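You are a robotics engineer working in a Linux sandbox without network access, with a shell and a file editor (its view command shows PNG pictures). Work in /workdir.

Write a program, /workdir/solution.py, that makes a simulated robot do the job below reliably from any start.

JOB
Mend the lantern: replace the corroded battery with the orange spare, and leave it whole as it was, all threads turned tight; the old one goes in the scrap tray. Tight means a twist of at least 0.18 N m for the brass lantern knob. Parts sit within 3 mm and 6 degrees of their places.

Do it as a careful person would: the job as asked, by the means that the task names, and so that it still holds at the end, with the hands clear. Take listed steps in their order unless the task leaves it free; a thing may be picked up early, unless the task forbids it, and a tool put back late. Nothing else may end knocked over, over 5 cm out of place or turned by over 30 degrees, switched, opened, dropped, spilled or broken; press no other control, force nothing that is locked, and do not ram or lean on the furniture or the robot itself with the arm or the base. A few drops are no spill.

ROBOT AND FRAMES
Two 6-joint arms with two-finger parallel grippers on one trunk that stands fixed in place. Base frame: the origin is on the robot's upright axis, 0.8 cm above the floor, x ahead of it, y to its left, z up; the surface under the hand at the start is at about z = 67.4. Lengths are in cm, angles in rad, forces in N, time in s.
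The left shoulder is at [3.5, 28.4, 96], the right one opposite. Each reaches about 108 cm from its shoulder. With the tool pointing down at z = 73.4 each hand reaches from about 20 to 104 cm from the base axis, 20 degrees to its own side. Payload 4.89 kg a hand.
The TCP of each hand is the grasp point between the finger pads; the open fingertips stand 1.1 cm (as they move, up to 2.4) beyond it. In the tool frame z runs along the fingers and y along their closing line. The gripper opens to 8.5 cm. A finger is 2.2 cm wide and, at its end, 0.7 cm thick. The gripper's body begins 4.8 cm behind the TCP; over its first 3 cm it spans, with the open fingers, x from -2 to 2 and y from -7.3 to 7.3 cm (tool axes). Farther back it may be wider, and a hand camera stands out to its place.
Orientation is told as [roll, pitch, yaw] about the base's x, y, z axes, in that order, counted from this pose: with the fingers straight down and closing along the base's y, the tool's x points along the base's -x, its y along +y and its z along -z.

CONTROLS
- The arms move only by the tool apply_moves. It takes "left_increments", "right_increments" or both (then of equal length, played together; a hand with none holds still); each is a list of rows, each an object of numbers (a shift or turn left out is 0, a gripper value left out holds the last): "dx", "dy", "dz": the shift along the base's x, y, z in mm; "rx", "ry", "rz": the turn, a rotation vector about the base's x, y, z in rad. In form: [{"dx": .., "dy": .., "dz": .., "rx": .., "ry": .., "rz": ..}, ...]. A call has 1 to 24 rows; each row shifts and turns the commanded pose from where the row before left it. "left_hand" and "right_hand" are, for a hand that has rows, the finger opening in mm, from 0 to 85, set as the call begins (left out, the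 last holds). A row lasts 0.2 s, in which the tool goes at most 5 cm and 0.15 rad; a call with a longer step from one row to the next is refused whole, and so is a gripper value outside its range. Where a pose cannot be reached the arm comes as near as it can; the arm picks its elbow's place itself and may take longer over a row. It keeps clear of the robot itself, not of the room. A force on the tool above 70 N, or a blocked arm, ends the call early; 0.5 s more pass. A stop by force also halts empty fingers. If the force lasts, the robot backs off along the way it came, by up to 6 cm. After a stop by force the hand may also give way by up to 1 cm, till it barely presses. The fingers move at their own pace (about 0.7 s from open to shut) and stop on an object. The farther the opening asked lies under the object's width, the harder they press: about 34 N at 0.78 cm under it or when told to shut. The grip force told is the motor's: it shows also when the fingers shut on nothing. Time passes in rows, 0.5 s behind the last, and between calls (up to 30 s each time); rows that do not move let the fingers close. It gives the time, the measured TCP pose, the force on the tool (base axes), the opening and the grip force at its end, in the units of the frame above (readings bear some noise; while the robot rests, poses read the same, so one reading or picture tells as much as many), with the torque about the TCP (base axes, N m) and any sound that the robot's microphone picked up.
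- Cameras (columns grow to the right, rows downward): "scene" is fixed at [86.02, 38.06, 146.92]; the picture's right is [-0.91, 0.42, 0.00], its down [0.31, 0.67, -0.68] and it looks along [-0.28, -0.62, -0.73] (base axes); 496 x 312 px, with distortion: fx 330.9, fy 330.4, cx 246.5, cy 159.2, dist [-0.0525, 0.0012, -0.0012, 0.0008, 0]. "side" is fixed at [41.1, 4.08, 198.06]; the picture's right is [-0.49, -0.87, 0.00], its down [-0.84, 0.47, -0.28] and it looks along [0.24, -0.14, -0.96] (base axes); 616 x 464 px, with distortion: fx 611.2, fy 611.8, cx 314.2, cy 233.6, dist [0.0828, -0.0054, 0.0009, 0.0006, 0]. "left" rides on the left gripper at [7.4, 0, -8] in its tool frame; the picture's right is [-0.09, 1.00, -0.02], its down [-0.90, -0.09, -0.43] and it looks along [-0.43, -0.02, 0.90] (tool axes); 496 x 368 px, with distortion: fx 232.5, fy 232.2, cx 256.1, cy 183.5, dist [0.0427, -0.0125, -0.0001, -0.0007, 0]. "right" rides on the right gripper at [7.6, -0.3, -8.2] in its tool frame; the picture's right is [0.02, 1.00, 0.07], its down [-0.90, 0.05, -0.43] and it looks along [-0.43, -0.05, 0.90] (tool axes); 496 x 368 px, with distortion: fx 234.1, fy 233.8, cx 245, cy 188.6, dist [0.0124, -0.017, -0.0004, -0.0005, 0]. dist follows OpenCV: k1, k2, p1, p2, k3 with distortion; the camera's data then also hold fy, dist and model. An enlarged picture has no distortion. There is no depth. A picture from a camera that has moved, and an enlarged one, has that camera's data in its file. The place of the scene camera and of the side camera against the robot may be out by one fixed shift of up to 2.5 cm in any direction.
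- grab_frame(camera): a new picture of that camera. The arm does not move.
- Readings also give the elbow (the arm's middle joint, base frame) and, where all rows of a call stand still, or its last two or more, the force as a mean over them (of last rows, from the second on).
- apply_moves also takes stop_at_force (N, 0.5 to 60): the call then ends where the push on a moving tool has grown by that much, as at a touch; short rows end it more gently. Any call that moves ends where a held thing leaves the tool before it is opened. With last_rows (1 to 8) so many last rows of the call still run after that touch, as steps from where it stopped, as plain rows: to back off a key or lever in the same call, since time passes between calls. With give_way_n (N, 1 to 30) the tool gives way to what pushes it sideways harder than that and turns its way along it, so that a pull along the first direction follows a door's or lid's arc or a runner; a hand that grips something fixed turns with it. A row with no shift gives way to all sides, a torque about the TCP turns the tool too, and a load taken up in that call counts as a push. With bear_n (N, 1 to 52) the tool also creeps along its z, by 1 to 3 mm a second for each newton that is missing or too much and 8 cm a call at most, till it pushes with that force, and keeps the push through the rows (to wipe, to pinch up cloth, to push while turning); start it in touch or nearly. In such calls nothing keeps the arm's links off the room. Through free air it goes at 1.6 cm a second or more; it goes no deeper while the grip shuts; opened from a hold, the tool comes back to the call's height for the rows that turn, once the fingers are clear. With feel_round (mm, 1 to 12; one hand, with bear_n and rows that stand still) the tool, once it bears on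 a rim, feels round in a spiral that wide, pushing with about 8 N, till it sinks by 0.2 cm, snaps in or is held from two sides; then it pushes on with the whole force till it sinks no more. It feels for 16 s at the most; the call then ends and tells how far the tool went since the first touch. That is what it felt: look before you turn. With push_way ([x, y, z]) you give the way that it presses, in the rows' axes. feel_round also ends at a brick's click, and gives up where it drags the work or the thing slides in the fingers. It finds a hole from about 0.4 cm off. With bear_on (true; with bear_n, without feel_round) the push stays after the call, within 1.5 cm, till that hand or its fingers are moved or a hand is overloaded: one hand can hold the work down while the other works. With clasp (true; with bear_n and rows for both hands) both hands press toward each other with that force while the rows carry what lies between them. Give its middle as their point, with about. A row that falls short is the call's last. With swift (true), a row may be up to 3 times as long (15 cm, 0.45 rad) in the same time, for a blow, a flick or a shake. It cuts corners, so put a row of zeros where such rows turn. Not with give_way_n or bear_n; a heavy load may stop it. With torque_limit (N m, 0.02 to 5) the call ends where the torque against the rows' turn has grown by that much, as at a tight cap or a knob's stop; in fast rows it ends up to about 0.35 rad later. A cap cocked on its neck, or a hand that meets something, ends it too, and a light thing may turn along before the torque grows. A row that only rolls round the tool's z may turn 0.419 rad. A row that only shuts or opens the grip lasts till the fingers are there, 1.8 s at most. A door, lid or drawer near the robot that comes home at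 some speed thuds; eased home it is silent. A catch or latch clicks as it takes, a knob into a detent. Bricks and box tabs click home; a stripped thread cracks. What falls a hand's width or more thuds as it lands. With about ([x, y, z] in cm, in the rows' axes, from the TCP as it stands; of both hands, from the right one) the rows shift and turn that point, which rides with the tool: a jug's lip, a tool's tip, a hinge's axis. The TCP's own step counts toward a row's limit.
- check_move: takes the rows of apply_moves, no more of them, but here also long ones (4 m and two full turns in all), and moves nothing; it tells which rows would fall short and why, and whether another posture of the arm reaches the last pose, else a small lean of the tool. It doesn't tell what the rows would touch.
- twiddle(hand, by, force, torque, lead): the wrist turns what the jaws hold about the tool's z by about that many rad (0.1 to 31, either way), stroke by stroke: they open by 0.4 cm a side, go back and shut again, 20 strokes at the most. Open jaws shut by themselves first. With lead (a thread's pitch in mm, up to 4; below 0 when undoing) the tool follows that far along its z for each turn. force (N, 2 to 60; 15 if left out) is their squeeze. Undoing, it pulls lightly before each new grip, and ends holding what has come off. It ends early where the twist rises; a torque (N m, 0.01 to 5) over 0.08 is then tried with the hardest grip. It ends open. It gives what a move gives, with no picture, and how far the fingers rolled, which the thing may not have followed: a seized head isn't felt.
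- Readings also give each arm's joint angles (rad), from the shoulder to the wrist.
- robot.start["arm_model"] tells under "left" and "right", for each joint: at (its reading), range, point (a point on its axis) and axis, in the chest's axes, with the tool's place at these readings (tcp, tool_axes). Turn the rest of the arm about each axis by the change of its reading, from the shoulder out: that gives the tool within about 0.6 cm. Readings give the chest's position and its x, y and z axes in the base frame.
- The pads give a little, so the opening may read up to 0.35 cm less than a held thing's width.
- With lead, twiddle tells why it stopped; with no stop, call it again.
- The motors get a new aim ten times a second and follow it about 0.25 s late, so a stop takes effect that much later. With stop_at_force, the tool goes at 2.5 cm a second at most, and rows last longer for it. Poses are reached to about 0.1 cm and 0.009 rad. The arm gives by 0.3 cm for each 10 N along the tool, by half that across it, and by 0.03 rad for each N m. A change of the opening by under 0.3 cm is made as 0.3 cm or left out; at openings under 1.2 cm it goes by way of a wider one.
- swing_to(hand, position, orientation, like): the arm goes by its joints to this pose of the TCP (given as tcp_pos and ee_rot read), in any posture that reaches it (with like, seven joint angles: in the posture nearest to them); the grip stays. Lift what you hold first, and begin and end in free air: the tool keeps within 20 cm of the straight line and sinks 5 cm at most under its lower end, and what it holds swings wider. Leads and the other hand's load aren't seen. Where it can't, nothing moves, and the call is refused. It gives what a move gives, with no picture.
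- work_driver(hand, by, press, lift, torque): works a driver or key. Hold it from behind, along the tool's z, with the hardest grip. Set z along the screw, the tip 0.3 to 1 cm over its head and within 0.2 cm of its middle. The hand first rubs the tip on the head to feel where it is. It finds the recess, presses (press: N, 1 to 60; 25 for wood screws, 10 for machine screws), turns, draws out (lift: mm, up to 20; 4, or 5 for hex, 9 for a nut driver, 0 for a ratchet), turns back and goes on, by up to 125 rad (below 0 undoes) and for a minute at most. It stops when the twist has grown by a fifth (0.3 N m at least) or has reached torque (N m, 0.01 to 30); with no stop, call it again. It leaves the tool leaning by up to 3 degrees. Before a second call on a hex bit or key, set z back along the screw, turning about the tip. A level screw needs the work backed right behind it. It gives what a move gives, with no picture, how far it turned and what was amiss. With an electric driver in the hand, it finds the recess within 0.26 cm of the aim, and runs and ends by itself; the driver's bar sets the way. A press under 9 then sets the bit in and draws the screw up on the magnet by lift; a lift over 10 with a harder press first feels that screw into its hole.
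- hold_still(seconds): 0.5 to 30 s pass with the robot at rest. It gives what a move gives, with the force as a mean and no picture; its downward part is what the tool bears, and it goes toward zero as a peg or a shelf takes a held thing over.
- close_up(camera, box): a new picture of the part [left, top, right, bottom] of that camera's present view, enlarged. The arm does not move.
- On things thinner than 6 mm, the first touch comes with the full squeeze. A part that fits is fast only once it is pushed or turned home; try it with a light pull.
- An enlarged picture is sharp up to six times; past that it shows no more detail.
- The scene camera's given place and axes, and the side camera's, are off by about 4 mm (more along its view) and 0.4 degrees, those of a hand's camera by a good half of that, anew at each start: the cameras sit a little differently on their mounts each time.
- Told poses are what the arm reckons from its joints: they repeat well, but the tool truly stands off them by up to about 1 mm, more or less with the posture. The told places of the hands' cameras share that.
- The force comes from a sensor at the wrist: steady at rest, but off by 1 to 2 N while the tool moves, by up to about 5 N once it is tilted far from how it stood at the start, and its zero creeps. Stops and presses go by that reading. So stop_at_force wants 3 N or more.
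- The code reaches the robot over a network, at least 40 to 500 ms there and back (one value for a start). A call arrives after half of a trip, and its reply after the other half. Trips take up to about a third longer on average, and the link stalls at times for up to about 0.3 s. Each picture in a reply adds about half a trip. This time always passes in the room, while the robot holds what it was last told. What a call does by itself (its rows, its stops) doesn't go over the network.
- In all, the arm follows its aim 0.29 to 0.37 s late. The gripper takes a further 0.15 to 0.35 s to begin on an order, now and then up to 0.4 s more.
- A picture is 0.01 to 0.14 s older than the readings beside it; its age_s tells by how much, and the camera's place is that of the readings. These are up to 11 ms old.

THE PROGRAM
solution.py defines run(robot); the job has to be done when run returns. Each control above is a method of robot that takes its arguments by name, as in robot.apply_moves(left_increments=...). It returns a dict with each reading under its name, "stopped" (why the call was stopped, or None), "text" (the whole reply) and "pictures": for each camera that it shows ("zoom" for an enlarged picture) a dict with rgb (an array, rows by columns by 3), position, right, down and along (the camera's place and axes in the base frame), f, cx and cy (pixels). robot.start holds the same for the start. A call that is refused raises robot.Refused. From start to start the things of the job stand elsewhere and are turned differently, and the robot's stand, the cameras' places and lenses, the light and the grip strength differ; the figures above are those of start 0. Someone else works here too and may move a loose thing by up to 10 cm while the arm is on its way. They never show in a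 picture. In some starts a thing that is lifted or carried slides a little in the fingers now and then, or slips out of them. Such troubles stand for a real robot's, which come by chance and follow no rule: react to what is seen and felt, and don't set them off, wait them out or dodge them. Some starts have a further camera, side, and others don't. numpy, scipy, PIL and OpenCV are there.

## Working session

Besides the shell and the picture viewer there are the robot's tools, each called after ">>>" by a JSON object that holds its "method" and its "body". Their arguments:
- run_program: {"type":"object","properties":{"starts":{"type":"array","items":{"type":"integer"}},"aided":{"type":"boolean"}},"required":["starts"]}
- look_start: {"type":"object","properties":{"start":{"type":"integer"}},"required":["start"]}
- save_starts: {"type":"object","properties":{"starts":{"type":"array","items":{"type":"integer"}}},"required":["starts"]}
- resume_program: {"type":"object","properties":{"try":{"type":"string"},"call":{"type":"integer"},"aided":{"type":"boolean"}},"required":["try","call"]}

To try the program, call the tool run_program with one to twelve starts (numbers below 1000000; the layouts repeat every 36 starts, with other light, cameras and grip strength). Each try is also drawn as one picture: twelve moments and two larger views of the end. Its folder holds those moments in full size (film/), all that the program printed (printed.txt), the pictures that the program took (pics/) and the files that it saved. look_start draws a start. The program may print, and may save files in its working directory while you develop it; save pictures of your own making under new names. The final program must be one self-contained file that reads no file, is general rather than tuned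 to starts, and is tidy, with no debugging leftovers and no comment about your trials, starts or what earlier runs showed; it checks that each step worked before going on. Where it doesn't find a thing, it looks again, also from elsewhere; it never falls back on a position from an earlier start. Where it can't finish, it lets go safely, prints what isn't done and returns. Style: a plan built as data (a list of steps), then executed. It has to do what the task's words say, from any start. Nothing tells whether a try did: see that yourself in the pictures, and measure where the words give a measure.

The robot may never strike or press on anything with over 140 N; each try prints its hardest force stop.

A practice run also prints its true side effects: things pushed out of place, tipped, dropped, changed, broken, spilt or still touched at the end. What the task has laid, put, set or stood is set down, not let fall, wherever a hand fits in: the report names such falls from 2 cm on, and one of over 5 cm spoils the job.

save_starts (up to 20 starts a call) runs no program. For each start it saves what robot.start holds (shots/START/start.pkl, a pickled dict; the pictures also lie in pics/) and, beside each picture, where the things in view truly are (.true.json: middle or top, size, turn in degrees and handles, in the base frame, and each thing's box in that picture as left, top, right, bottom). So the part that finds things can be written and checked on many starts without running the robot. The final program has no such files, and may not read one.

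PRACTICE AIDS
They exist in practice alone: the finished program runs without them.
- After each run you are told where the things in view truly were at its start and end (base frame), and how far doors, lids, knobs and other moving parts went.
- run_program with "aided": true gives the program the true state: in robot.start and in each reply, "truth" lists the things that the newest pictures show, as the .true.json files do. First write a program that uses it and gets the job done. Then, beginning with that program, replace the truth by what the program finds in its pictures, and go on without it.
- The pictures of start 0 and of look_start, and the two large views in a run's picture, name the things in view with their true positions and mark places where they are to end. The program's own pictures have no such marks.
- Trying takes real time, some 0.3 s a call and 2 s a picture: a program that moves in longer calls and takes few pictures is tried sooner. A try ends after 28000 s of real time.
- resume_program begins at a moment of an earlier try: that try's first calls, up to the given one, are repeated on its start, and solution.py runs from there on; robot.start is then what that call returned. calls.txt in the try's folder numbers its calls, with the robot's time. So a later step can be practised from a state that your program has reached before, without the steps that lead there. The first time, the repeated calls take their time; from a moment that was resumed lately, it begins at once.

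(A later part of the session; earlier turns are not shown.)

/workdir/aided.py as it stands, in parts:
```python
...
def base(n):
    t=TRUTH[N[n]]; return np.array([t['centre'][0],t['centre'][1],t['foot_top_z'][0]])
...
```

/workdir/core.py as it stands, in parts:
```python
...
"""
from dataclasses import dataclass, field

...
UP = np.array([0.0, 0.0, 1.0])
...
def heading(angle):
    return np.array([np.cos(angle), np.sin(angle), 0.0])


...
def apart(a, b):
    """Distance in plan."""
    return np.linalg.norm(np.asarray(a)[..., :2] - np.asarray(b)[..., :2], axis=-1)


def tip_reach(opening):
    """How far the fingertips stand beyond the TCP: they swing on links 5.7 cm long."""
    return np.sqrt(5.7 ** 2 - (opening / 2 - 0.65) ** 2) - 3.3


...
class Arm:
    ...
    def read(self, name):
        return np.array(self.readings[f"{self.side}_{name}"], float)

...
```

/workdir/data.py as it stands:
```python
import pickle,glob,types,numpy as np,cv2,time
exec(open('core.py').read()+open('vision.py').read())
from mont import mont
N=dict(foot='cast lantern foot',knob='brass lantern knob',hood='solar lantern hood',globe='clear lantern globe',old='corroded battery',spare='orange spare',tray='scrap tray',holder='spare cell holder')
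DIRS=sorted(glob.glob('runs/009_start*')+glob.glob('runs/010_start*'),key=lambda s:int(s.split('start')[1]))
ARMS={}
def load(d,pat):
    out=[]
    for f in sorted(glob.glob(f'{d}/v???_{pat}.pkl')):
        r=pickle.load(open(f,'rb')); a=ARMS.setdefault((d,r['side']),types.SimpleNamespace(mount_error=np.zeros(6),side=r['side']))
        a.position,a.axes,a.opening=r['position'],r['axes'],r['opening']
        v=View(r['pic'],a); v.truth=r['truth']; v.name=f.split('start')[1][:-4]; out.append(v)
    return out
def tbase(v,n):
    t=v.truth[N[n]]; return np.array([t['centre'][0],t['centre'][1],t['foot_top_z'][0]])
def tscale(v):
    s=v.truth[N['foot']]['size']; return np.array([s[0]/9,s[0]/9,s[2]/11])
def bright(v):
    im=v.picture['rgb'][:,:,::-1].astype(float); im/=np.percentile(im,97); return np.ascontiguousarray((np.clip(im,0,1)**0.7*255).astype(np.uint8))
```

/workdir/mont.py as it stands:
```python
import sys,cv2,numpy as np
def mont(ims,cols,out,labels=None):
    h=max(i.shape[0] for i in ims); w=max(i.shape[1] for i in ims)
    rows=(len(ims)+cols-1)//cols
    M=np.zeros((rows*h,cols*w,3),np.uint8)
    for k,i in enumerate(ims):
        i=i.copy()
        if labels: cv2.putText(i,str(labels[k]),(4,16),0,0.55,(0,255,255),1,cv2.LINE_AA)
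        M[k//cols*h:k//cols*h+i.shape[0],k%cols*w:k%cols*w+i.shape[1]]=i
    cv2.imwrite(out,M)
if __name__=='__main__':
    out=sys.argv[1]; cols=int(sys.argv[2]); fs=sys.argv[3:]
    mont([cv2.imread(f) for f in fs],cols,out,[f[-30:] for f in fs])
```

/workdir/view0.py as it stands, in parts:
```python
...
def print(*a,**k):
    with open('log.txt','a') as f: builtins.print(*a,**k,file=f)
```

View /workdir/v/a.png

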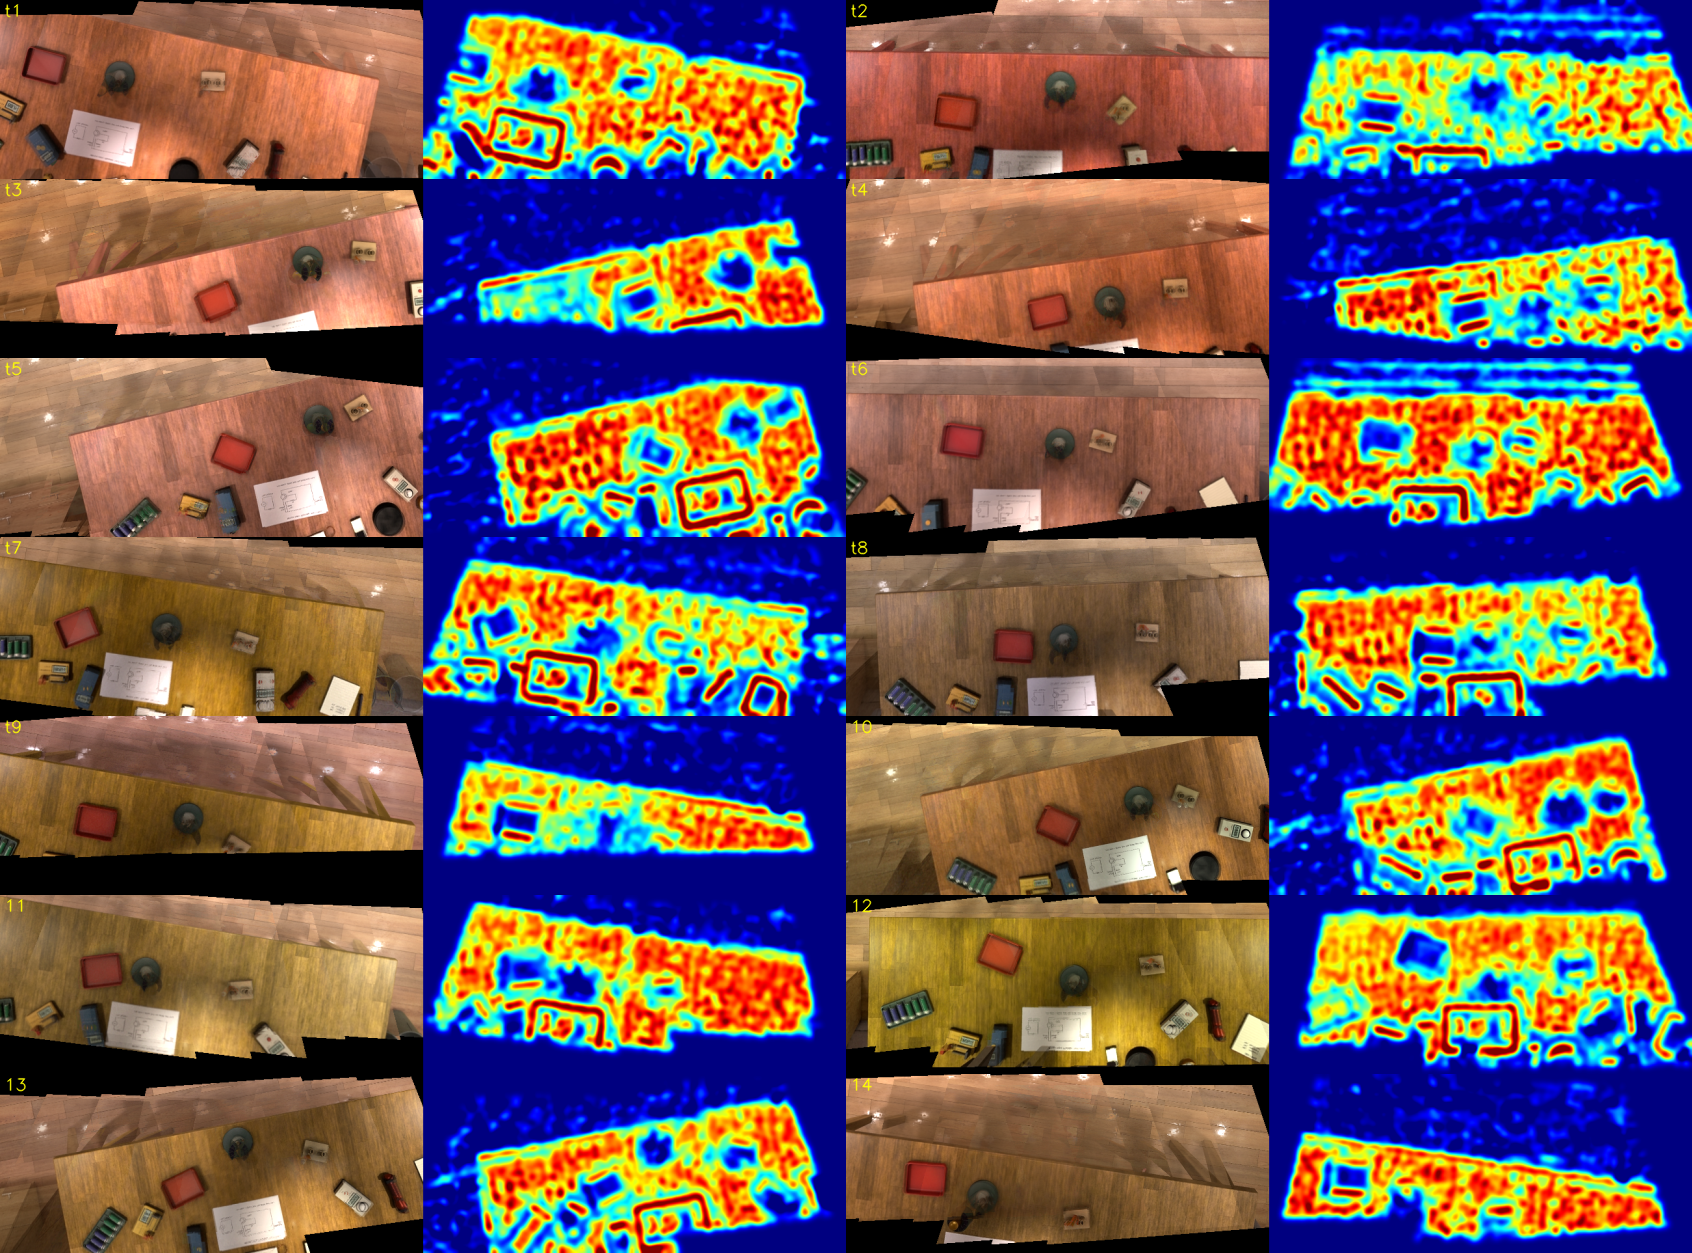

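```bash
cd /workdir && cat > vision.py <<'E'


# ---------------------------------------------------------------- pictures

class View:
    """An enlarged picture of a hand camera."""

    def __init__(self, picture, arm):
        self.arm, self.picture = arm, picture
        self.tool_place, self.tool_axes, self.opening = arm.position, arm.axes, arm.opening
        self.colours = picture["rgb"].astype(np.float32)
        self.tones = np.log(self.colours + 8)

    @property
    def camera(self):
        """The camera's place and axes, corrected for how it truly sits on its bracket."""
        axes = np.column_stack([self.picture[k] for k in ("right", "down", "along")])
        shift, turn = self.arm.mount_error.reshape(2, 3)
        return self.picture["position"] + axes @ shift, axes @ Rotation.from_rotvec(turn).as_matrix()

    def project(self, points):
        place, axes = self.camera
        seen = (points - place) @ axes
        return self.picture["f"] * seen[..., :2] / seen[..., 2:].clip(0.1) + [self.picture["cx"], self.picture["cy"]]

    def sample(self, image, points):
        return values_at(image, self.project(points))

    def pixel_size(self, point):
        return np.linalg.norm(point - self.camera[0]) / self.picture["f"]

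    def in_fingers(self, points):
        x, y, z = np.moveaxis((points - self.tool_place) @ self.tool_axes, -1, 0)
        behind, outward = tip_reach(self.opening) + 0.1 - z, abs(y) - self.opening / 2
        return (behind > 0) & (outward > 0.05) & (outward < 0.9 + behind) & (abs(x) < 1.2 + 0.5 * (outward > 0.7))

    @cached_property
    def edges(self):
        """For each of SLANTS directions, how clearly an edge runs that way at each pixel, from 0 to 1."""
        x, y = np.meshgrid(*[np.arange(-9.0, 10.0)] * 2)
        strength = []
        for slant in np.arange(SLANTS) * np.pi / SLANTS:
            along, across = x * np.cos(slant) + y * np.sin(slant), y * np.cos(slant) - x * np.sin(slant)
            slope = cv2.filter2D(self.tones, -1, across * np.exp(-across ** 2 / 2.5 - along ** 2 / 32))
            strength.append(np.sqrt(cv2.transform(slope * slope, np.ones((1, 3)))))
        strength = np.array(strength)
        usual = blur(strength.mean(axis=0), 5) + 0.5 * np.median(strength[:, ::4, ::4]) + 1e-6
        return strength ** 2 / (strength ** 2 + 2 * usual ** 2)


SLANTS = 12


def values_at(image, pixels):
    """The image's values at a table of pixels; NaN outside it."""
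    return cv2.remap(image, pixels.astype(np.float32), None, cv2.INTER_LINEAR, borderValue=(np.nan,) * 4)


def blur(image, width):
    return cv2.GaussianBlur(image, (0, 0), width)


def plan_grid(low, high, step, z):
    x, y = np.meshgrid(*(np.arange(a, b + step / 2, step) for a, b in zip(low[:2], high[:2])), indexing="ij")
    return np.dstack([x, y, np.full_like(x, z)])


# ---------------------------------------------------------------- round things

@dataclass(frozen=True)
class Drum:
    """A cylinder about a thing's axis. One without height is a circle drawn on it."""
    radius: float
    bottom: float
    top: float
    dome: float = 0.0
    clear: bool = False

    def raised(self, by):
        return replace(self, bottom=self.bottom + by, top=self.top + by)

    def lines(self, eye):
        """Points and directions of its rims and flanks, seen from the eye."""
        angles = np.linspace(0, 2 * np.pi, int(12 + 10 * self.radius), endpoint=False)
        outward = np.column_stack([np.cos(angles), np.sin(angles), 0 * angles])
        rise = np.arctan(self.dome / self.radius * (-outward @ eye).clip(0) / abs(eye[2] - self.top))[:, None]
        yield self.radius * np.cos(rise) * outward + (self.top + self.dome * np.sin(rise)) * UP, np.cross(UP, outward)
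        if self.top > self.bottom:
            yield self.radius * outward + self.bottom * UP, np.cross(UP, outward)
            distance = np.hypot(*eye[:2])
            count = int(5 * (self.top - self.bottom) * max(distance - self.radius, 0) / np.linalg.norm(eye))
            heights = np.linspace(self.bottom, self.top, count + 2)[1:-1, None]
            for side in (-1, 1) if count else ():
                flank = heading(np.arctan2(eye[1], eye[0]) + side * np.arccos(self.radius / distance))
                yield self.radius * flank + heights * UP, np.tile(UP, (count, 1))


@dataclass
class Body:
    """A stack of drums somewhere: the middle of its underside, its axes and its scale along them."""
    drums: list
    base: np.ndarray
    scale: np.ndarray
    axes: np.ndarray = field(default_factory=lambda: np.eye(3))

    def spread(self, points):
        return (points * self.scale) @ self.axes.T

    def outline(self, view):
        """Points and directions of the lines that the view can see, in the body's own frame."""
        eye = (view.camera[0] - self.base) @ self.axes / self.scale
        points, ways = map(np.vstack, zip(*(line for drum in self.drums for line in drum.lines(eye))))
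        rays = points + np.geomspace(0.005, 0.8, 40)[:, None, None] * (eye - points)
        radii, heights = np.hypot(rays[..., 0], rays[..., 1]), rays[..., 2]
        hidden = view.in_fingers(self.base + self.spread(rays))
        for drum in self.drums:
            if not drum.clear:
                hidden |= (radii < drum.radius - 0.02) & (heights > drum.bottom) & (heights < drum.top)
        shown = ~hidden.any(axis=0)
        return points[shown], ways[shown]

    def trace(self, view, points, ways):
        """The pixels of an outline and its unit directions in the picture."""
        pixels = view.project(self.base + self.spread(points))
        along = view.project(self.base + self.spread(points + 0.01 * ways)) - pixels
        return pixels, along / np.linalg.norm(along, axis=1, keepdims=True)

    def likeness(self, view, bases):
        """How well the picture's edges bear the outline out, for each of some bases near its own."""
        points, ways = self.outline(view)
        along = self.trace(view, points, ways)[1]
        slants = np.rint(np.arctan2(along[:, 1], along[:, 0]) * SLANTS / np.pi).astype(int) % SLANTS
        x, y = np.moveaxis(np.rint(view.project(bases[..., None, :] + self.spread(points))).astype(int), -1, 0)
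        _, height, width = view.edges.shape
        inside = (x >= 0) & (x < width) & (y >= 0) & (y < height)
        support = np.where(inside, view.edges[slants, y * inside, x * inside] - CHANCE, 0.0)
        return support.sum(axis=-1) / (len(points) + 5)

CHANCE = 0.2


def nearest_edges(view, pixels, along, reach):
    """For each pixel of an outline: the edge next to it, the direction across it, and a weight."""
    across = along[:, ::-1] * [-1, 1]
    steps = np.arange(-reach - 2, reach + 2.1, 0.25)
    strips = np.mean([values_at(view.colours, (pixels + shift * along)[:, None] + steps[:, None] * across[:, None])
                      for shift in range(-4, 5)], axis=0)
    slope = np.linalg.norm(ndimage.gaussian_filter1d(strips, 3, axis=1, order=1), axis=2)
    slope = np.where(np.isnan(slope).any(axis=1, keepdims=True), 0.0, slope)
    peaks = slope * (slope == ndimage.maximum_filter1d(slope, 5, axis=1))
    best = np.argmax(np.sqrt(peaks) * np.exp(-(steps / reach) ** 2), axis=1)
    strength = peaks[np.arange(len(best)), best]
    return pixels + steps[best, None] * across, across, strength / (strength + 0.2)


def fit(views, posed, spreads, reaches=(8, 5, 3, 2), extra=lambda body: []):
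    """Fits the outline of the body posed(changes) to the views; `spreads` are the changes' likely sizes."""
    def misses(guess):
        body = posed(guess * spreads)
        return np.concatenate([guess * 0.5, extra(body)] + [
            weights * np.sum((view.project(body.base + body.spread(points)) - edges) * across, axis=1)
            for view, points, edges, across, weights in matches])

    def forgiving(squares):
        scale = np.where(np.arange(len(squares)) < len(guess) + len(extra(body)), 1e6, (reach / 4) ** 2)
        share = 1 / (1 + squares / scale)
        return np.array([-scale * np.log(share), share, -share ** 2 / scale])

    guess = np.zeros(len(spreads))
    for reach in reaches:
        body, matches = posed(guess * spreads), []
        for view in views:
            points, ways = body.outline(view)
            matches.append((view, points, *nearest_edges(view, *body.trace(view, points, ways), reach)))
        guess = least_squares(misses, guess, loss=forgiving, max_nfev=20).x
    return posed(guess * spreads)


FOOT = [Drum(4.5, 0.0, 1.4)]
SPIGOT = [Drum(2.2, 1.4, 2.2)]
KNOB = [Drum(1.06, 0.0, 1.4, dome=0.5)]
HOOD = [Drum(2.57, 0.6, 2.1), Drum(2.33, 2.1, 2.1), Drum(1.15, 2.1, 2.1), Drum(0.31, 2.1, 2.1)]
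GLOBE = [Drum(2.5, 0.0, 6.8, clear=True), Drum(2.3, 0.0, 6.8, clear=True)]
CELL = [Drum(0.63, 0.0, 4.8)]
LANTERN = FOOT + [d.raised(7.6) for d in HOOD[:2]] + [d.raised(9.75) for d in KNOB]
E
sed -i 's/^from dataclasses import dataclass, field/from dataclasses import dataclass, field, replace\nfrom functools import cached_property/' core.py
cat >> data.py <<'E'
def draw(v,*bodies,sc=1):
    im=cv2.resize(bright(v),None,fx=sc,fy=sc,interpolation=cv2.INTER_CUBIC if sc>=1 else cv2.INTER_AREA)
    for b,c in zip(bodies,((0,255,0),(255,0,255),(255,255,0))):
        for p in b.trace(v,*b.outline(v))[0]: cv2.circle(im,tuple(int(x) for x in np.rint(((p+.5)*sc-.5)*16)),14,c,-1,cv2.LINE_AA,4)
    return im
def calib(V,b0,top=None):
    arm=V[0].arm
    def posed(c):
        arm.mount_error=c[5:]
        return Body(LANTERN,b0.base+c[:3],b0.scale+c[[3,3,4]])
    return fit(V,posed,np.r_[1,1,1,.05,.05,[.2]*3,[.004]*3],(14,10,6,4,2,2),extra=lambda b:[] if top is None else [(b.base[2]+9.7*b.scale[2]-top)/0.005])
E
cat > t2.py <<'E'
from data import *
ims=[]
for d in DIRS:
    V=load(d,'cal'); B=tbase(V[0],'foot'); S=tscale(V[0]); t=time.time()
    b=calib(V,Body(LANTERN,B+[.1,-.1,.2],np.array([1,1,.95])))
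    print(d,(b.base-B).round(2),(b.scale/S).round(3),'top %.2f'%(b.base[2]+9.7*b.scale[2]-V[0].truth[N['hood']]['foot_top_z'][1]),V[0].arm.mount_error.round(3),[round(float(b.likeness(v,b.base)),2) for v in V],'%.1f'%(time.time()-t))
    if d[-2:]=='12': ims=[draw(v,b) for v in V]
mont(ims,3,'v/a.png',['']*6)
E
python3 -W ignore t2.py
```

```text
runs/009_start1 [ 0.03 -0.01 -0.97] [1.013 1.013 1.077] top -0.21 [-0.16   0.117  0.185  0.008  0.002 -0.006] [0.52, 0.55, 0.58, 0.49, 0.55, 0.46] 1.9
runs/009_start2 [ 0.03 -0.02 -0.99] [1.01  1.01  1.095] top -0.15 [-0.116  0.162  0.1    0.007  0.     0.003] [0.46, 0.48, 0.51, 0.56, 0.52, 0.48] 1.8
runs/010_start3 [ 0.05 -0.07 -0.96] [1.007 1.007 1.1  ] top -0.07 [-0.014  0.083 -0.096  0.004 -0.002  0.002] [0.48, 0.5, 0.5, 0.58, 0.51, 0.45] 1.8
runs/010_start4 [-0.01  0.03 -0.34] [1.01  1.01  1.093] top 0.40 [-0.181  0.008 -0.257  0.005 -0.    -0.003] [0.41, 0.49, 0.51, 0.57, 0.49, 0.48] 1.9
runs/010_start5 [ 0.08 -0.12 -0.92] [1.009 1.009 1.083] top -0.27 [ 0.004 -0.093  0.078  0.006 -0.    -0.003] [0.51, 0.54, 0.53, 0.58, 0.58, 0.52] 1.9
runs/010_start6 [-0.01 -0.07 -0.85] [1.009 1.009 1.092] top -0.11 [0.106 0.164 0.025 0.009 0.001 0.002] [0.53, 0.53, 0.58, 0.56, 0.58, 0.49] 1.8
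runs/010_start7 [ 0.01 -0.03 -0.37] [0.999 0.999 1.084] top 0.29 [-0.127  0.234  0.009  0.005 -0.    -0.   ] [0.45, 0.56, 0.57, 0.62, 0.56, 0.49] 1.8
runs/010_start8 [ 0.03 -0.01  0.28] [1.02  1.02  0.963] top -0.13 [-0.379 -0.117  0.018 -0.    -0.    -0.001] [0.46, 0.45, 0.5, 0.41, 0.5, 0.45] 1.8
runs/010_start9 [ 0.01 -0.13 -1.12] [1.016 1.016 1.086] top -0.28 [-0.088 -0.103 -0.01   0.005 -0.     0.001] [0.44, 0.55, 0.54, 0.61, 0.53, 0.52] 1.9
runs/010_start10 [-0.07 -0.06 -0.39] [1.01  1.01  1.092] top 0.34 [-0.008  0.309 -0.091  0.004 -0.004  0.003] [0.5, 0.56, 0.57, 0.61, 0.56, 0.52] 1.9
runs/010_start11 [-0.02 -0.05 -0.4 ] [1.004 1.004 1.083] top 0.31 [-0.318  0.179 -0.117  0.006  0.001  0.005] [0.44, 0.47, 0.51, 0.53, 0.46, 0.45] 1.9
runs/010_start12 [-0.01  0.03 -0.41] [1.003 1.003 1.086] top 0.42 [ 0.072  0.292  0.077  0.003  0.    -0.005] [0.43, 0.53, 0.52, 0.59, 0.54, 0.5] 1.9
runs/010_start13 [-0.01  0.   -0.32] [1.009 1.009 1.078] top 0.36 [-0.026  0.323 -0.07   0.007 -0.001  0.   ] [0.51, 0.54, 0.56, 0.54, 0.55, 0.47] 1.9
runs/010_start14 [-0.08  0.09 -0.59] [1.006 1.006 1.087] top 0.27 [ 0.113  0.2    0.234  0.005 -0.001 -0.001] [0.47, 0.5, 0.55, 0.57, 0.52, 0.48] 2.0
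```

View /workdir/v/a.png

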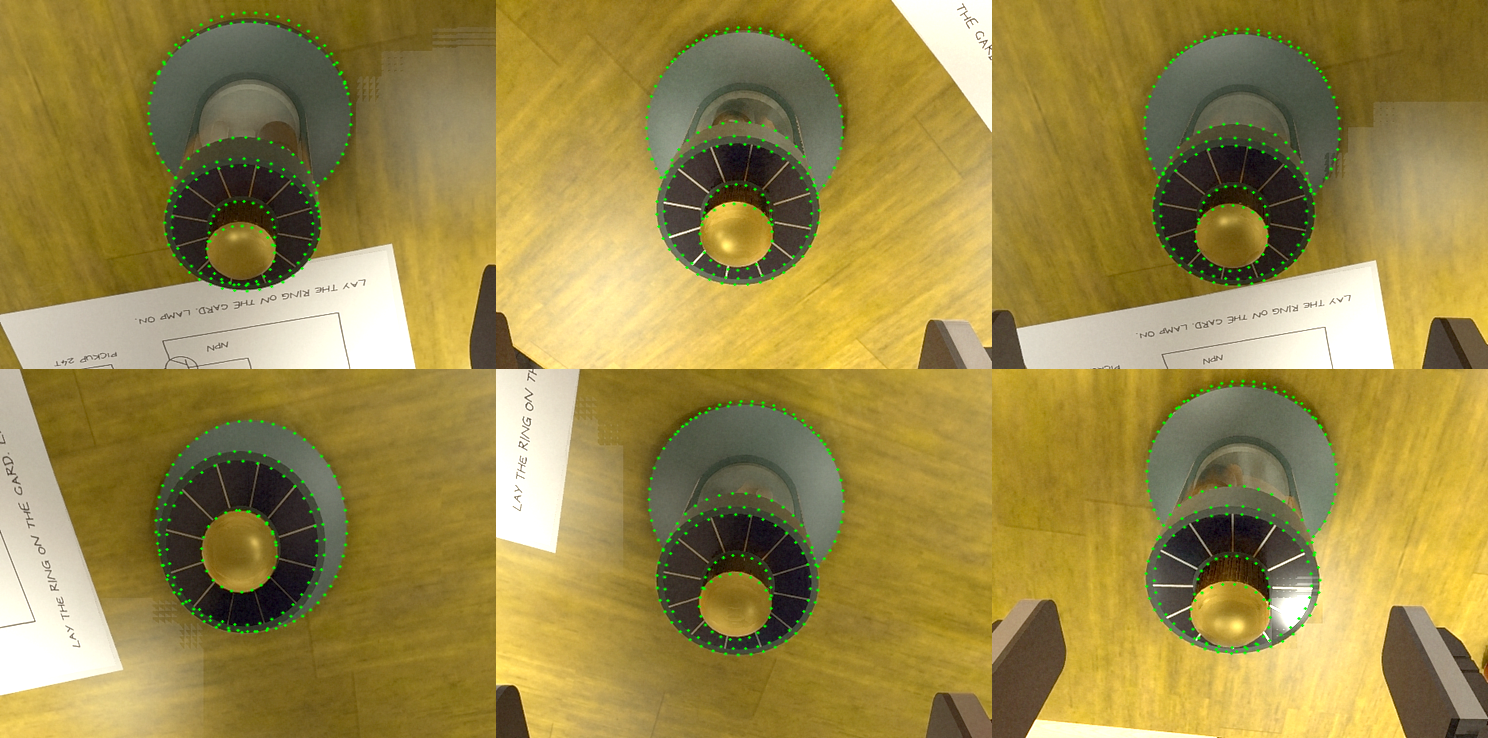

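```bash
cd /workdir && cat > t3.py <<'E'
from data import *
import sys
names='foot_r foot_top hood_r hood_bot panel_r panel_z knob_r knob_bot knob_top dome'.split()
g0=np.array([4.5,0.6,2.57,8.2,2.33,9.7,1.06,9.75,11.15,0.5])
def geom(g): return [Drum(g[0],0,g[1]),Drum(g[2],g[3],9.7),Drum(g[4],g[5]+.001,g[5]+.001,),Drum(g[6],g[7],g[8],dome=g[9])]
VV={d:load(d,'cal') for d in DIRS}
for it in range(3):
  R=[]
  for d in DIRS:
    V=VV[d]; B=tbase(V[0],'foot'); S=tscale(V[0]); arm=V[0].arm
    S[2]=(V[0].truth[N['hood']]['foot_top_z'][1]-B[2]+V[0].truth[N['foot']]['size'][2])/20.7
    sp=np.r_[1,1,.01,[.2]*3,[.004]*3,[.1]*10]; sp[14]=1e-4; x=np.zeros(19)
    def allpts(g,eye): return np.vstack([l[0] for dr in geom(g) for l in list(dr.lines(eye))[:2 if dr.top>dr.bottom else 1]])
    for reach in (10,6,4,2,2):
        c=x*sp; arm.mount_error=c[3:9]; g=g0+c[9:]; b=Body(geom(g),B+c[:3],S); M=[]
        for v in V:
            p,w=b.outline(v); eye=(v.camera[0]-b.base)/S; A=allpts(g,eye)
            D=np.linalg.norm(p[:,None]-A,axis=2); ok=D.min(1)<1e-6; idx=D.argmin(1)[ok]; p,w=p[ok],w[ok]
            J=np.array([(allpts(g+1e-7*e,eye)-A)[idx]/1e-7 for e in np.eye(10)])
            M.append((v,p,J,*nearest_edges(v,*b.trace(v,p,w),reach)))
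        def res(x):
            c=x*sp; arm.mount_error=c[3:9]; dg=g0+c[9:]-g
            r=np.concatenate([wt*np.sum((v.project(B+c[:3]+S*(p+np.tensordot(dg,J,1)))-e)*a,1) for v,p,J,e,a,wt in M]); s=reach/4
            return np.r_[x*0.5,np.sign(r)*s*np.sqrt(np.log1p((r/s)**2))]
        x=least_squares(res,x,max_nfev=15).x
    c=x*sp; R.append(c)
    if it==2: print(d[-2:],c[:3].round(2),c[3:6].round(2),c[6:9].round(4),(g0+c[9:]).round(2))
  g0=g0+np.median(R,0)[9:]; print(dict(zip(names,g0.round(3).tolist())),np.mean(R,0)[3:9].round(4))
E
python3 -W ignore t3.py
```

```text
{'foot_r': 4.506, 'foot_top': 0.817, 'hood_r': 2.6, 'hood_bot': 8.133, 'panel_r': 2.381, 'panel_z': 9.7, 'knob_r': 1.082, 'knob_bot': 9.751, 'knob_top': 11.079, 'dome': 0.413} [-0.0454 -0.0397  0.1018 -0.     -0.0016 -0.0015]
{'foot_r': 4.509, 'foot_top': 0.786, 'hood_r': 2.593, 'hood_bot': 8.133, 'panel_r': 2.461, 'panel_z': 9.7, 'knob_r': 1.083, 'knob_bot': 9.693, 'knob_top': 11.056, 'dome': 0.381} [-0.0511 -0.0579  0.1073 -0.0005 -0.0014 -0.0014]
t1 [ 0.04 -0.01  0.  ] [-0.15 -0.05  0.2 ] [-0.0006  0.0021 -0.0064] [ 4.51  0.58  2.47  7.35  2.46  9.7   1.08  9.59 10.9   0.41]
t2 [ 0.05 -0.02  0.  ] [-0.07 -0.05  0.02] [-0.001  -0.0015  0.0026] [ 4.55  0.49  2.48  7.44  2.47  9.7   1.1   9.56 10.79  0.42]
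t3 [ 0.06 -0.06 -0.  ] [-0.02  0.02 -0.2 ] [-0.0006 -0.0016 -0.0006] [ 4.49  0.76  2.6   8.14  2.6   9.7   1.08  9.74 11.07  0.32]
t4 [-0.01  0.02  0.  ] [-0.05 -0.14 -0.04] [ 0.0018 -0.0047 -0.0056] [ 4.49  1.1   2.53  8.17  2.52  9.7   1.04  9.73 11.34  0.56]
t5 [ 0.09 -0.12 -0.  ] [-0.01 -0.07 -0.17] [ 0.0014  0.0004 -0.004 ] [ 4.5   0.86  2.61  8.15  2.61  9.7   1.08  9.82 11.17  0.38]
t6 [ 0.01 -0.08  0.  ] [ 0.13 -0.06  0.09] [0.0014 0.0005 0.0018] [ 4.52  0.56  2.47  7.45  2.46  9.7   1.09  9.59 10.91  0.38]
t7 [ 0.02 -0.03  0.  ] [-0.16  0.01  0.24] [-0.0004  0.0007 -0.0013] [ 4.47  0.88  2.59  8.16  2.59  9.7   1.08  9.82 11.15  0.33]
t8 [ 0.03 -0.03  0.  ] [-0.13 -0.17  0.06] [-0.0015 -0.0088 -0.002 ] [ 4.52  0.69  2.48  7.64  2.48  9.7   1.    9.67 10.85  0.71]
t9 [ 0.01 -0.13 -0.  ] [-0.06 -0.1  -0.31] [-0.001  -0.0012  0.0003] [ 4.52  0.86  2.62  8.14  2.62  9.7   1.09  9.91 11.25  0.38]
10 [-0.06 -0.06  0.  ] [-0.05 -0.12  0.28] [-0.0037 -0.0023  0.0002] [ 4.53  0.6   2.49  7.43  2.49  9.7   1.09  9.61 10.93  0.38]
11 [-0.   -0.04  0.  ] [-0.15 -0.19  0.24] [-0.0022 -0.0055  0.0016] [ 4.51  0.66  2.47  7.65  2.47  9.7   1.02  9.71 10.85  0.71]
12 [0.   0.03 0.  ] [ 0.1  -0.15  0.55] [-0.0052 -0.0008 -0.0052] [ 4.47  0.66  2.5   7.52  2.46  9.7   1.08  9.55 10.86  0.38]
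13 [0. 0. 0.] [ 0.03 -0.06  0.41] [-0.0002 -0.0021 -0.0001] [ 4.52  0.67  2.47  7.39  2.46  9.7   1.08  9.59 10.92  0.4 ]
14 [-0.07  0.09  0.  ] [0.12 0.   0.43] [-0.0008 -0.0014 -0.0013] [ 4.49  0.82  2.6   8.13  2.37  9.7   1.08  9.72 11.05  0.3 ]
{'foot_r': 4.512, 'foot_top': 0.679, 'hood_r': 2.495, 'hood_bot': 7.646, 'panel_r': 2.476, 'panel_z': 9.7, 'knob_r': 1.083, 'knob_bot': 9.693, 'knob_top': 10.926, 'dome': 0.38} [-0.0342 -0.0813  0.1281 -0.0009 -0.0019 -0.0014]
```

```bash
cd /workdir && python3 - <<'E'
s=open('t3.py').read()
s=s.replace("g0=np.array([4.5,0.6,2.57,8.2,2.33,9.7,1.06,9.75,11.15,0.5])","g0=np.array([4.5,0.8,2.6,8.13,2.38,9.7,1.08,9.75,11.1,0.4])")
s=s.replace("for reach in (10,6,4,2,2):","for rnd,reach in enumerate((2.5,2.5,2,1.5)):")
s=s.replace("            M.append((v,p,J,*nearest_edges(v,*b.trace(v,p,w),reach)))","""            bb=b
            if rnd==0:
                G=plan_grid(b.base-.6,b.base+.6,0.03,b.base[2]).reshape(-1,3); bb=replace(b,base=G[b.likeness(v,G).argmax()])
            M.append((v,p,J,*nearest_edges(v,*bb.trace(v,p,w),reach)))""").replace('range(3):\n  R','range(2):\n  R').replace('it==2','it==1')
open('t3.py','w').write(s)
E
python3 -W ignore t3.py
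```

```text
{'foot_r': 4.503, 'foot_top': 0.846, 'hood_r': 2.609, 'hood_bot': 8.14, 'panel_r': 2.379, 'panel_z': 9.7, 'knob_r': 1.083, 'knob_bot': 9.805, 'knob_top': 11.151, 'dome': 0.365} [-0.0853 -0.0139  0.0721  0.0001 -0.0002 -0.001 ]
t1 [ 0.04 -0.01  0.  ] [-0.19  0.1  -0.01] [ 0.0021  0.0034 -0.0072] [ 4.52  0.79  2.61  8.15  2.38  9.7   1.08  9.81 11.17  0.36]
t2 [ 0.04 -0.02 -0.  ] [-0.1   0.11 -0.06] [ 0.0018 -0.0002  0.0015] [ 4.52  0.76  2.61  8.14  2.38  9.7   1.09  9.75 11.05  0.36]
t3 [ 0.06 -0.06 -0.  ] [-0.02  0.02 -0.18] [-0.0006 -0.0014 -0.0004] [ 4.49  0.76  2.6   8.14  2.37  9.7   1.08  9.73 11.06  0.3 ]
t4 [-0.01  0.03  0.  ] [-0.2  -0.29  0.09] [-0.0008  0.0002 -0.0031] [ 4.5   0.88  2.61  8.13  2.38  9.7   1.09  9.85 11.17  0.36]
t5 [ 0.09 -0.12 -0.  ] [-0.01 -0.08 -0.16] [ 0.0012  0.0005 -0.0037] [ 4.5   0.86  2.61  8.13  2.38  9.7   1.08  9.81 11.17  0.37]
t6 [ 0.   -0.07 -0.  ] [ 0.11  0.08 -0.08] [0.0033 0.0005 0.0008] [ 4.51  0.82  2.61  8.14  2.38  9.7   1.09  9.87 11.19  0.32]
t7 [ 0.02 -0.03  0.  ] [-0.16  0.    0.25] [-0.0005  0.0006 -0.0016] [ 4.47  0.88  2.59  8.14  2.36  9.7   1.08  9.82 11.14  0.31]
t8 [ 0.03 -0.01 -0.  ] [-0.39 -0.12 -0.04] [-0.0022  0.0003 -0.0013] [ 4.52  0.87  2.61  8.14  2.39  9.7   1.09  9.73 11.04  0.37]
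t9 [ 0.01 -0.13 -0.  ] [-0.06 -0.1  -0.3 ] [-0.001  -0.0012  0.0002] [ 4.52  0.85  2.62  8.12  2.4   9.7   1.09  9.91 11.24  0.36]
10 [-0.06 -0.06  0.  ] [-0.03  0.04  0.22] [-0.001  -0.003   0.0018] [ 4.5   0.83  2.61  8.13  2.39  9.7   1.08  9.82 11.17  0.35]
11 [-0.01 -0.04  0.  ] [-0.35 -0.03  0.19] [0.0014 0.0017 0.005 ] [ 4.49  0.84  2.59  8.14  2.36  9.7   1.09  9.77 11.09  0.32]
12 [-0.    0.03  0.  ] [0.09 0.01 0.4 ] [-0.0023 -0.0006 -0.0055] [ 4.47  0.86  2.59  8.13  2.37  9.7   1.08  9.76 11.11  0.36]
13 [-0. -0.  0.] [0.   0.07 0.26] [ 0.0017 -0.0014  0.0004] [ 4.51  0.88  2.61  8.15  2.38  9.7   1.08  9.83 11.17  0.32]
14 [-0.07  0.09  0.  ] [ 0.11 -0.01  0.43] [-0.0012 -0.0014 -0.0012] [ 4.49  0.83  2.6   8.14  2.37  9.7   1.08  9.72 11.06  0.29]
{'foot_r': 4.503, 'foot_top': 0.845, 'hood_r': 2.609, 'hood_bot': 8.141, 'panel_r': 2.38, 'panel_z': 9.7, 'knob_r': 1.084, 'knob_bot': 9.808, 'knob_top': 11.154, 'dome': 0.353} [-0.0855 -0.014   0.0715  0.0001 -0.0001 -0.001 ]
```

```bash
cd /workdir && python3 - <<'E'
s=open('vision.py').read()
s=s[:s.index('FOOT = [')]+'''FOOT = [Drum(4.5, 0.0, 0.85)]
SPIGOT = [Drum(2.2, 1.4, 2.2)]
KNOB = [Drum(1.08, 0.0, 1.34, dome=0.35)]
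HOOD = [Drum(2.6, 0.54, 2.1), Drum(2.38, 2.1, 2.1), Drum(1.15, 2.1, 2.1), Drum(0.31, 2.1, 2.1)]
GLOBE = [Drum(2.5, 0.0, 6.8, clear=True), Drum(2.3, 0.0, 6.8, clear=True)]
CELL = [Drum(0.63, 0.0, 4.8)]
LANTERN = FOOT + [d.raised(7.6) for d in HOOD[:2]] + [d.raised(9.8) for d in KNOB]
'''
s=s.replace('''CHANCE = 0.2
''','''    def likeness_map(self, view, grid):
        """The likeness for each base of a wide grid, worked out tile by tile."""
        scores = np.zeros(grid.shape[:2])
        for i, j in np.ndindex(*-(-np.array(scores.shape) // 24)):
            tile = np.s_[24 * i:24 * i + 24, 24 * j:24 * j + 24]
            body = replace(self, base=grid[tile].mean(axis=(0, 1)))
            if view.shows(body.base, margin=40):
                scores[tile] = body.likeness(view, grid[tile])
        return scores

CHANCE = 0.2
''').replace('''    def pixel_size''','''    def shows(self, point, margin=0):
        frame = np.array(self.colours.shape[1::-1])
        return bool(np.all(abs(self.project(point) - frame / 2) < frame / 2 + margin))

    def pixel_size''')
open('vision.py','w').write(s)
E
cat > t4.py <<'E'
from data import *
ims=[]
SP=[Drum(0.63,0,4.75),Drum(0.63,0,3.85),Drum(0.25,4.9,4.9)]
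for d in DIRS:
    V=load(d,'survey'); out=''
    for n,dr,h in(('foot',LANTERN,0),('spare',SP,1.1)):
        B=tbase(V[-1],n); z=tbase(V[-1],'foot')[2]+0.2+h; t=time.time()
        G=plan_grid([60,-50],[108,65],0.2,z); b=Body(dr,B,np.array([1,1,.95]))
        M=np.array([ndimage.maximum_filter(b.likeness_map(v,G),5) for v in V])
        S=np.sort(M,0)[-2:].mean(0); near=apart(G,B)<1; far=apart(G,B)>(6 if n=='foot' else 1.5)
        out+=' | %s %.2f %.2f %s %s %.1fs'%(n,S[near].max(),S[far].max(),(G[far][S[far].argmax()]-B)[:2].round(),M[:,near].max(1).round(2),time.time()-t)
    print(d[-2:],out)
E
python3 -W ignore t4.py
```

```text
t1  | foot 0.53 0.24 [25. 40.] [0.29 0.   0.   0.52 0.54 0.51] 7.7s | spare 0.26 0.33 [24. 22.] [0.24 0.21 0.   0.23 0.29 0.  ] 3.1s
t2  | foot 0.54 0.17 [ 23. -37.] [0.55 0.54 0.   0.52 0.48 0.  ] 7.5s | spare 0.31 0.29 [ -3. -17.] [0.31 0.31 0.27 0.23 0.   0.  ] 3.1s
t3  | foot 0.52 0.14 [  1. -31.] [0.46 0.51 0.52 0.   0.   0.  ] 6.9s | spare 0.20 0.29 [ 16. -47.] [0.   0.19 0.21 0.   0.   0.  ] 2.3s
t4  | foot 0.56 0.16 [  3. -16.] [0.56 0.54 0.53 0.56 0.16 0.  ] 7.8s | spare 0.30 0.28 [  1. -18.] [0.2  0.33 0.28 0.06 0.   0.  ] 3.2s
t5  | foot 0.43 0.24 [30. 21.] [0.3  0.44 0.42 0.   0.   0.  ] 8.1s | spare 0.26 0.30 [ 16. -33.] [0.   0.26 0.28 0.   0.   0.  ] 3.2s
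t6  | foot 0.55 0.17 [-4.  8.] [0.54 0.53 0.2  0.55 0.15 0.  ] 7.4s | spare 0.30 0.29 [  6. -13.] [0.2  0.19 0.3  0.31 0.   0.  ] 2.9s
t7  | foot 0.54 0.23 [15. 31.] [0.53 0.01 0.   0.56 0.48 0.52] 7.9s | spare 0.33 0.29 [17.  5.] [0.26 0.27 0.14 0.28 0.37 0.  ] 3.1s
t8  | foot 0.52 0.17 [ 11. -29.] [0.5  0.47 0.09 0.53 0.39 0.  ] 7.2s | spare 0.28 0.28 [  8. -23.] [0.25 0.25 0.3  0.   0.   0.  ] 2.7s
t9  | foot 0.54 0.14 [  2. -26.] [0.56 0.16 0.   0.53 0.46 0.12] 6.1s | spare 0.23 0.27 [-3.  0.] [0.25 0.22 0.13 0.17 0.12 0.  ] 2.3s
10  | foot 0.37 0.21 [ 22. -12.] [0.37 0.35 0.38 0.17 0.   0.  ] 7.4s | spare 0.29 0.31 [ 26. -85.] [0.   0.27 0.31 0.   0.   0.  ] 2.8s
11  | foot 0.51 0.17 [ 13. -16.] [0.11 0.   0.   0.5  0.51 0.48] 6.7s | spare 0.29 0.30 [ -1. -26.] [0.28 0.31 0.   0.31 0.09 0.  ] 2.4s
12  | foot 0.52 0.20 [24. 21.] [0.53 0.51 0.11 0.48 0.17 0.  ] 7.5s | spare 0.34 0.31 [26. 16.] [0.35 0.26 0.34 0.   0.   0.  ] 3.0s
13  | foot 0.53 0.23 [ 29. -13.] [0.53 0.52 0.11 0.53 0.   0.  ] 7.1s | spare 0.35 0.30 [ 23. -33.] [0.37 0.33 0.28 0.   0.   0.  ] 2.7s
14  | foot 0.41 0.16 [-0. 34.] [0.48 0.   0.   0.35 0.31 0.26] 7.4s | spare 0.38 0.27 [-1.  3.] [0.21 0.37 0.39 0.06 0.02 0.  ] 2.9s
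```

```bash
cd /workdir && cat > t5.py <<'E'
from data import *
im=np.full((900,1500,3),255,np.uint8)
def dot(c,col,off):
    if np.isnan(c).any(): return
    cv2.circle(im,(int(off+100+(c[0]-c[1])*400),int(750-(c[1]-c[2])*400)),3,col,-1)
for off in(0,750):
    for t in np.arange(0,1.6,.2):
        cv2.line(im,(int(off+100+t*400),0),(int(off+100+t*400),900),(220,220,220)); cv2.line(im,(0,int(750-t*400)),(1500,int(750-t*400)),(220,220,220))
        cv2.putText(im,'%.1f'%t,(int(off+100+t*400),880),0,.5,(0,0,0)); cv2.putText(im,'%.1f'%t,(off+10,int(750-t*400)),0,.5,(0,0,0))
for d in DIRS:
  for off,pat in((0,'survey'),(750,'pick_*_table')):
    for v in load(d,pat):
        T=blur(v.tones,1.2)
        def at(p): return np.median(v.sample(T,np.array(p).reshape(1,-1,3))[0],0)
        if N['spare'] in v.truth and (off==0 or 'spare' in v.name):
            B=tbase(v,'spare'); e=v.camera[0]-B; h=heading(np.arctan2(e[1],e[0]))
            if np.hypot(*e[:2])>0.2*e[2]: dot(at([B+0.6*h+z*UP for z in(1.5,2,2.5)]),(0,140,255),off)
            dot(at([B+4.5*UP+.3*heading(a) for a in range(6)]),(128,128,128),off)
            dot(at([B+2*heading(a) for a in range(6)]),(255,200,0),off)
            dot(at([B+5*heading(a) for a in (np.arctan2(e[1],e[0])+np.array([1.5,-1.5]))]),(0,160,0),off)
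        if N['tray'] in v.truth: dot(at([tbase(v,'tray')+2*heading(a) for a in range(6)]),(0,0,255),off)
        if N['knob'] in v.truth and (off==0 or 'knob' in v.name): dot(at([tbase(v,'knob')+1.6*UP+.6*heading(a) for a in range(6)]),(255,0,200),off)
cv2.imwrite('v/a.png',im)
E
python3 -W ignore t5.py
```

```text
(no output)
```

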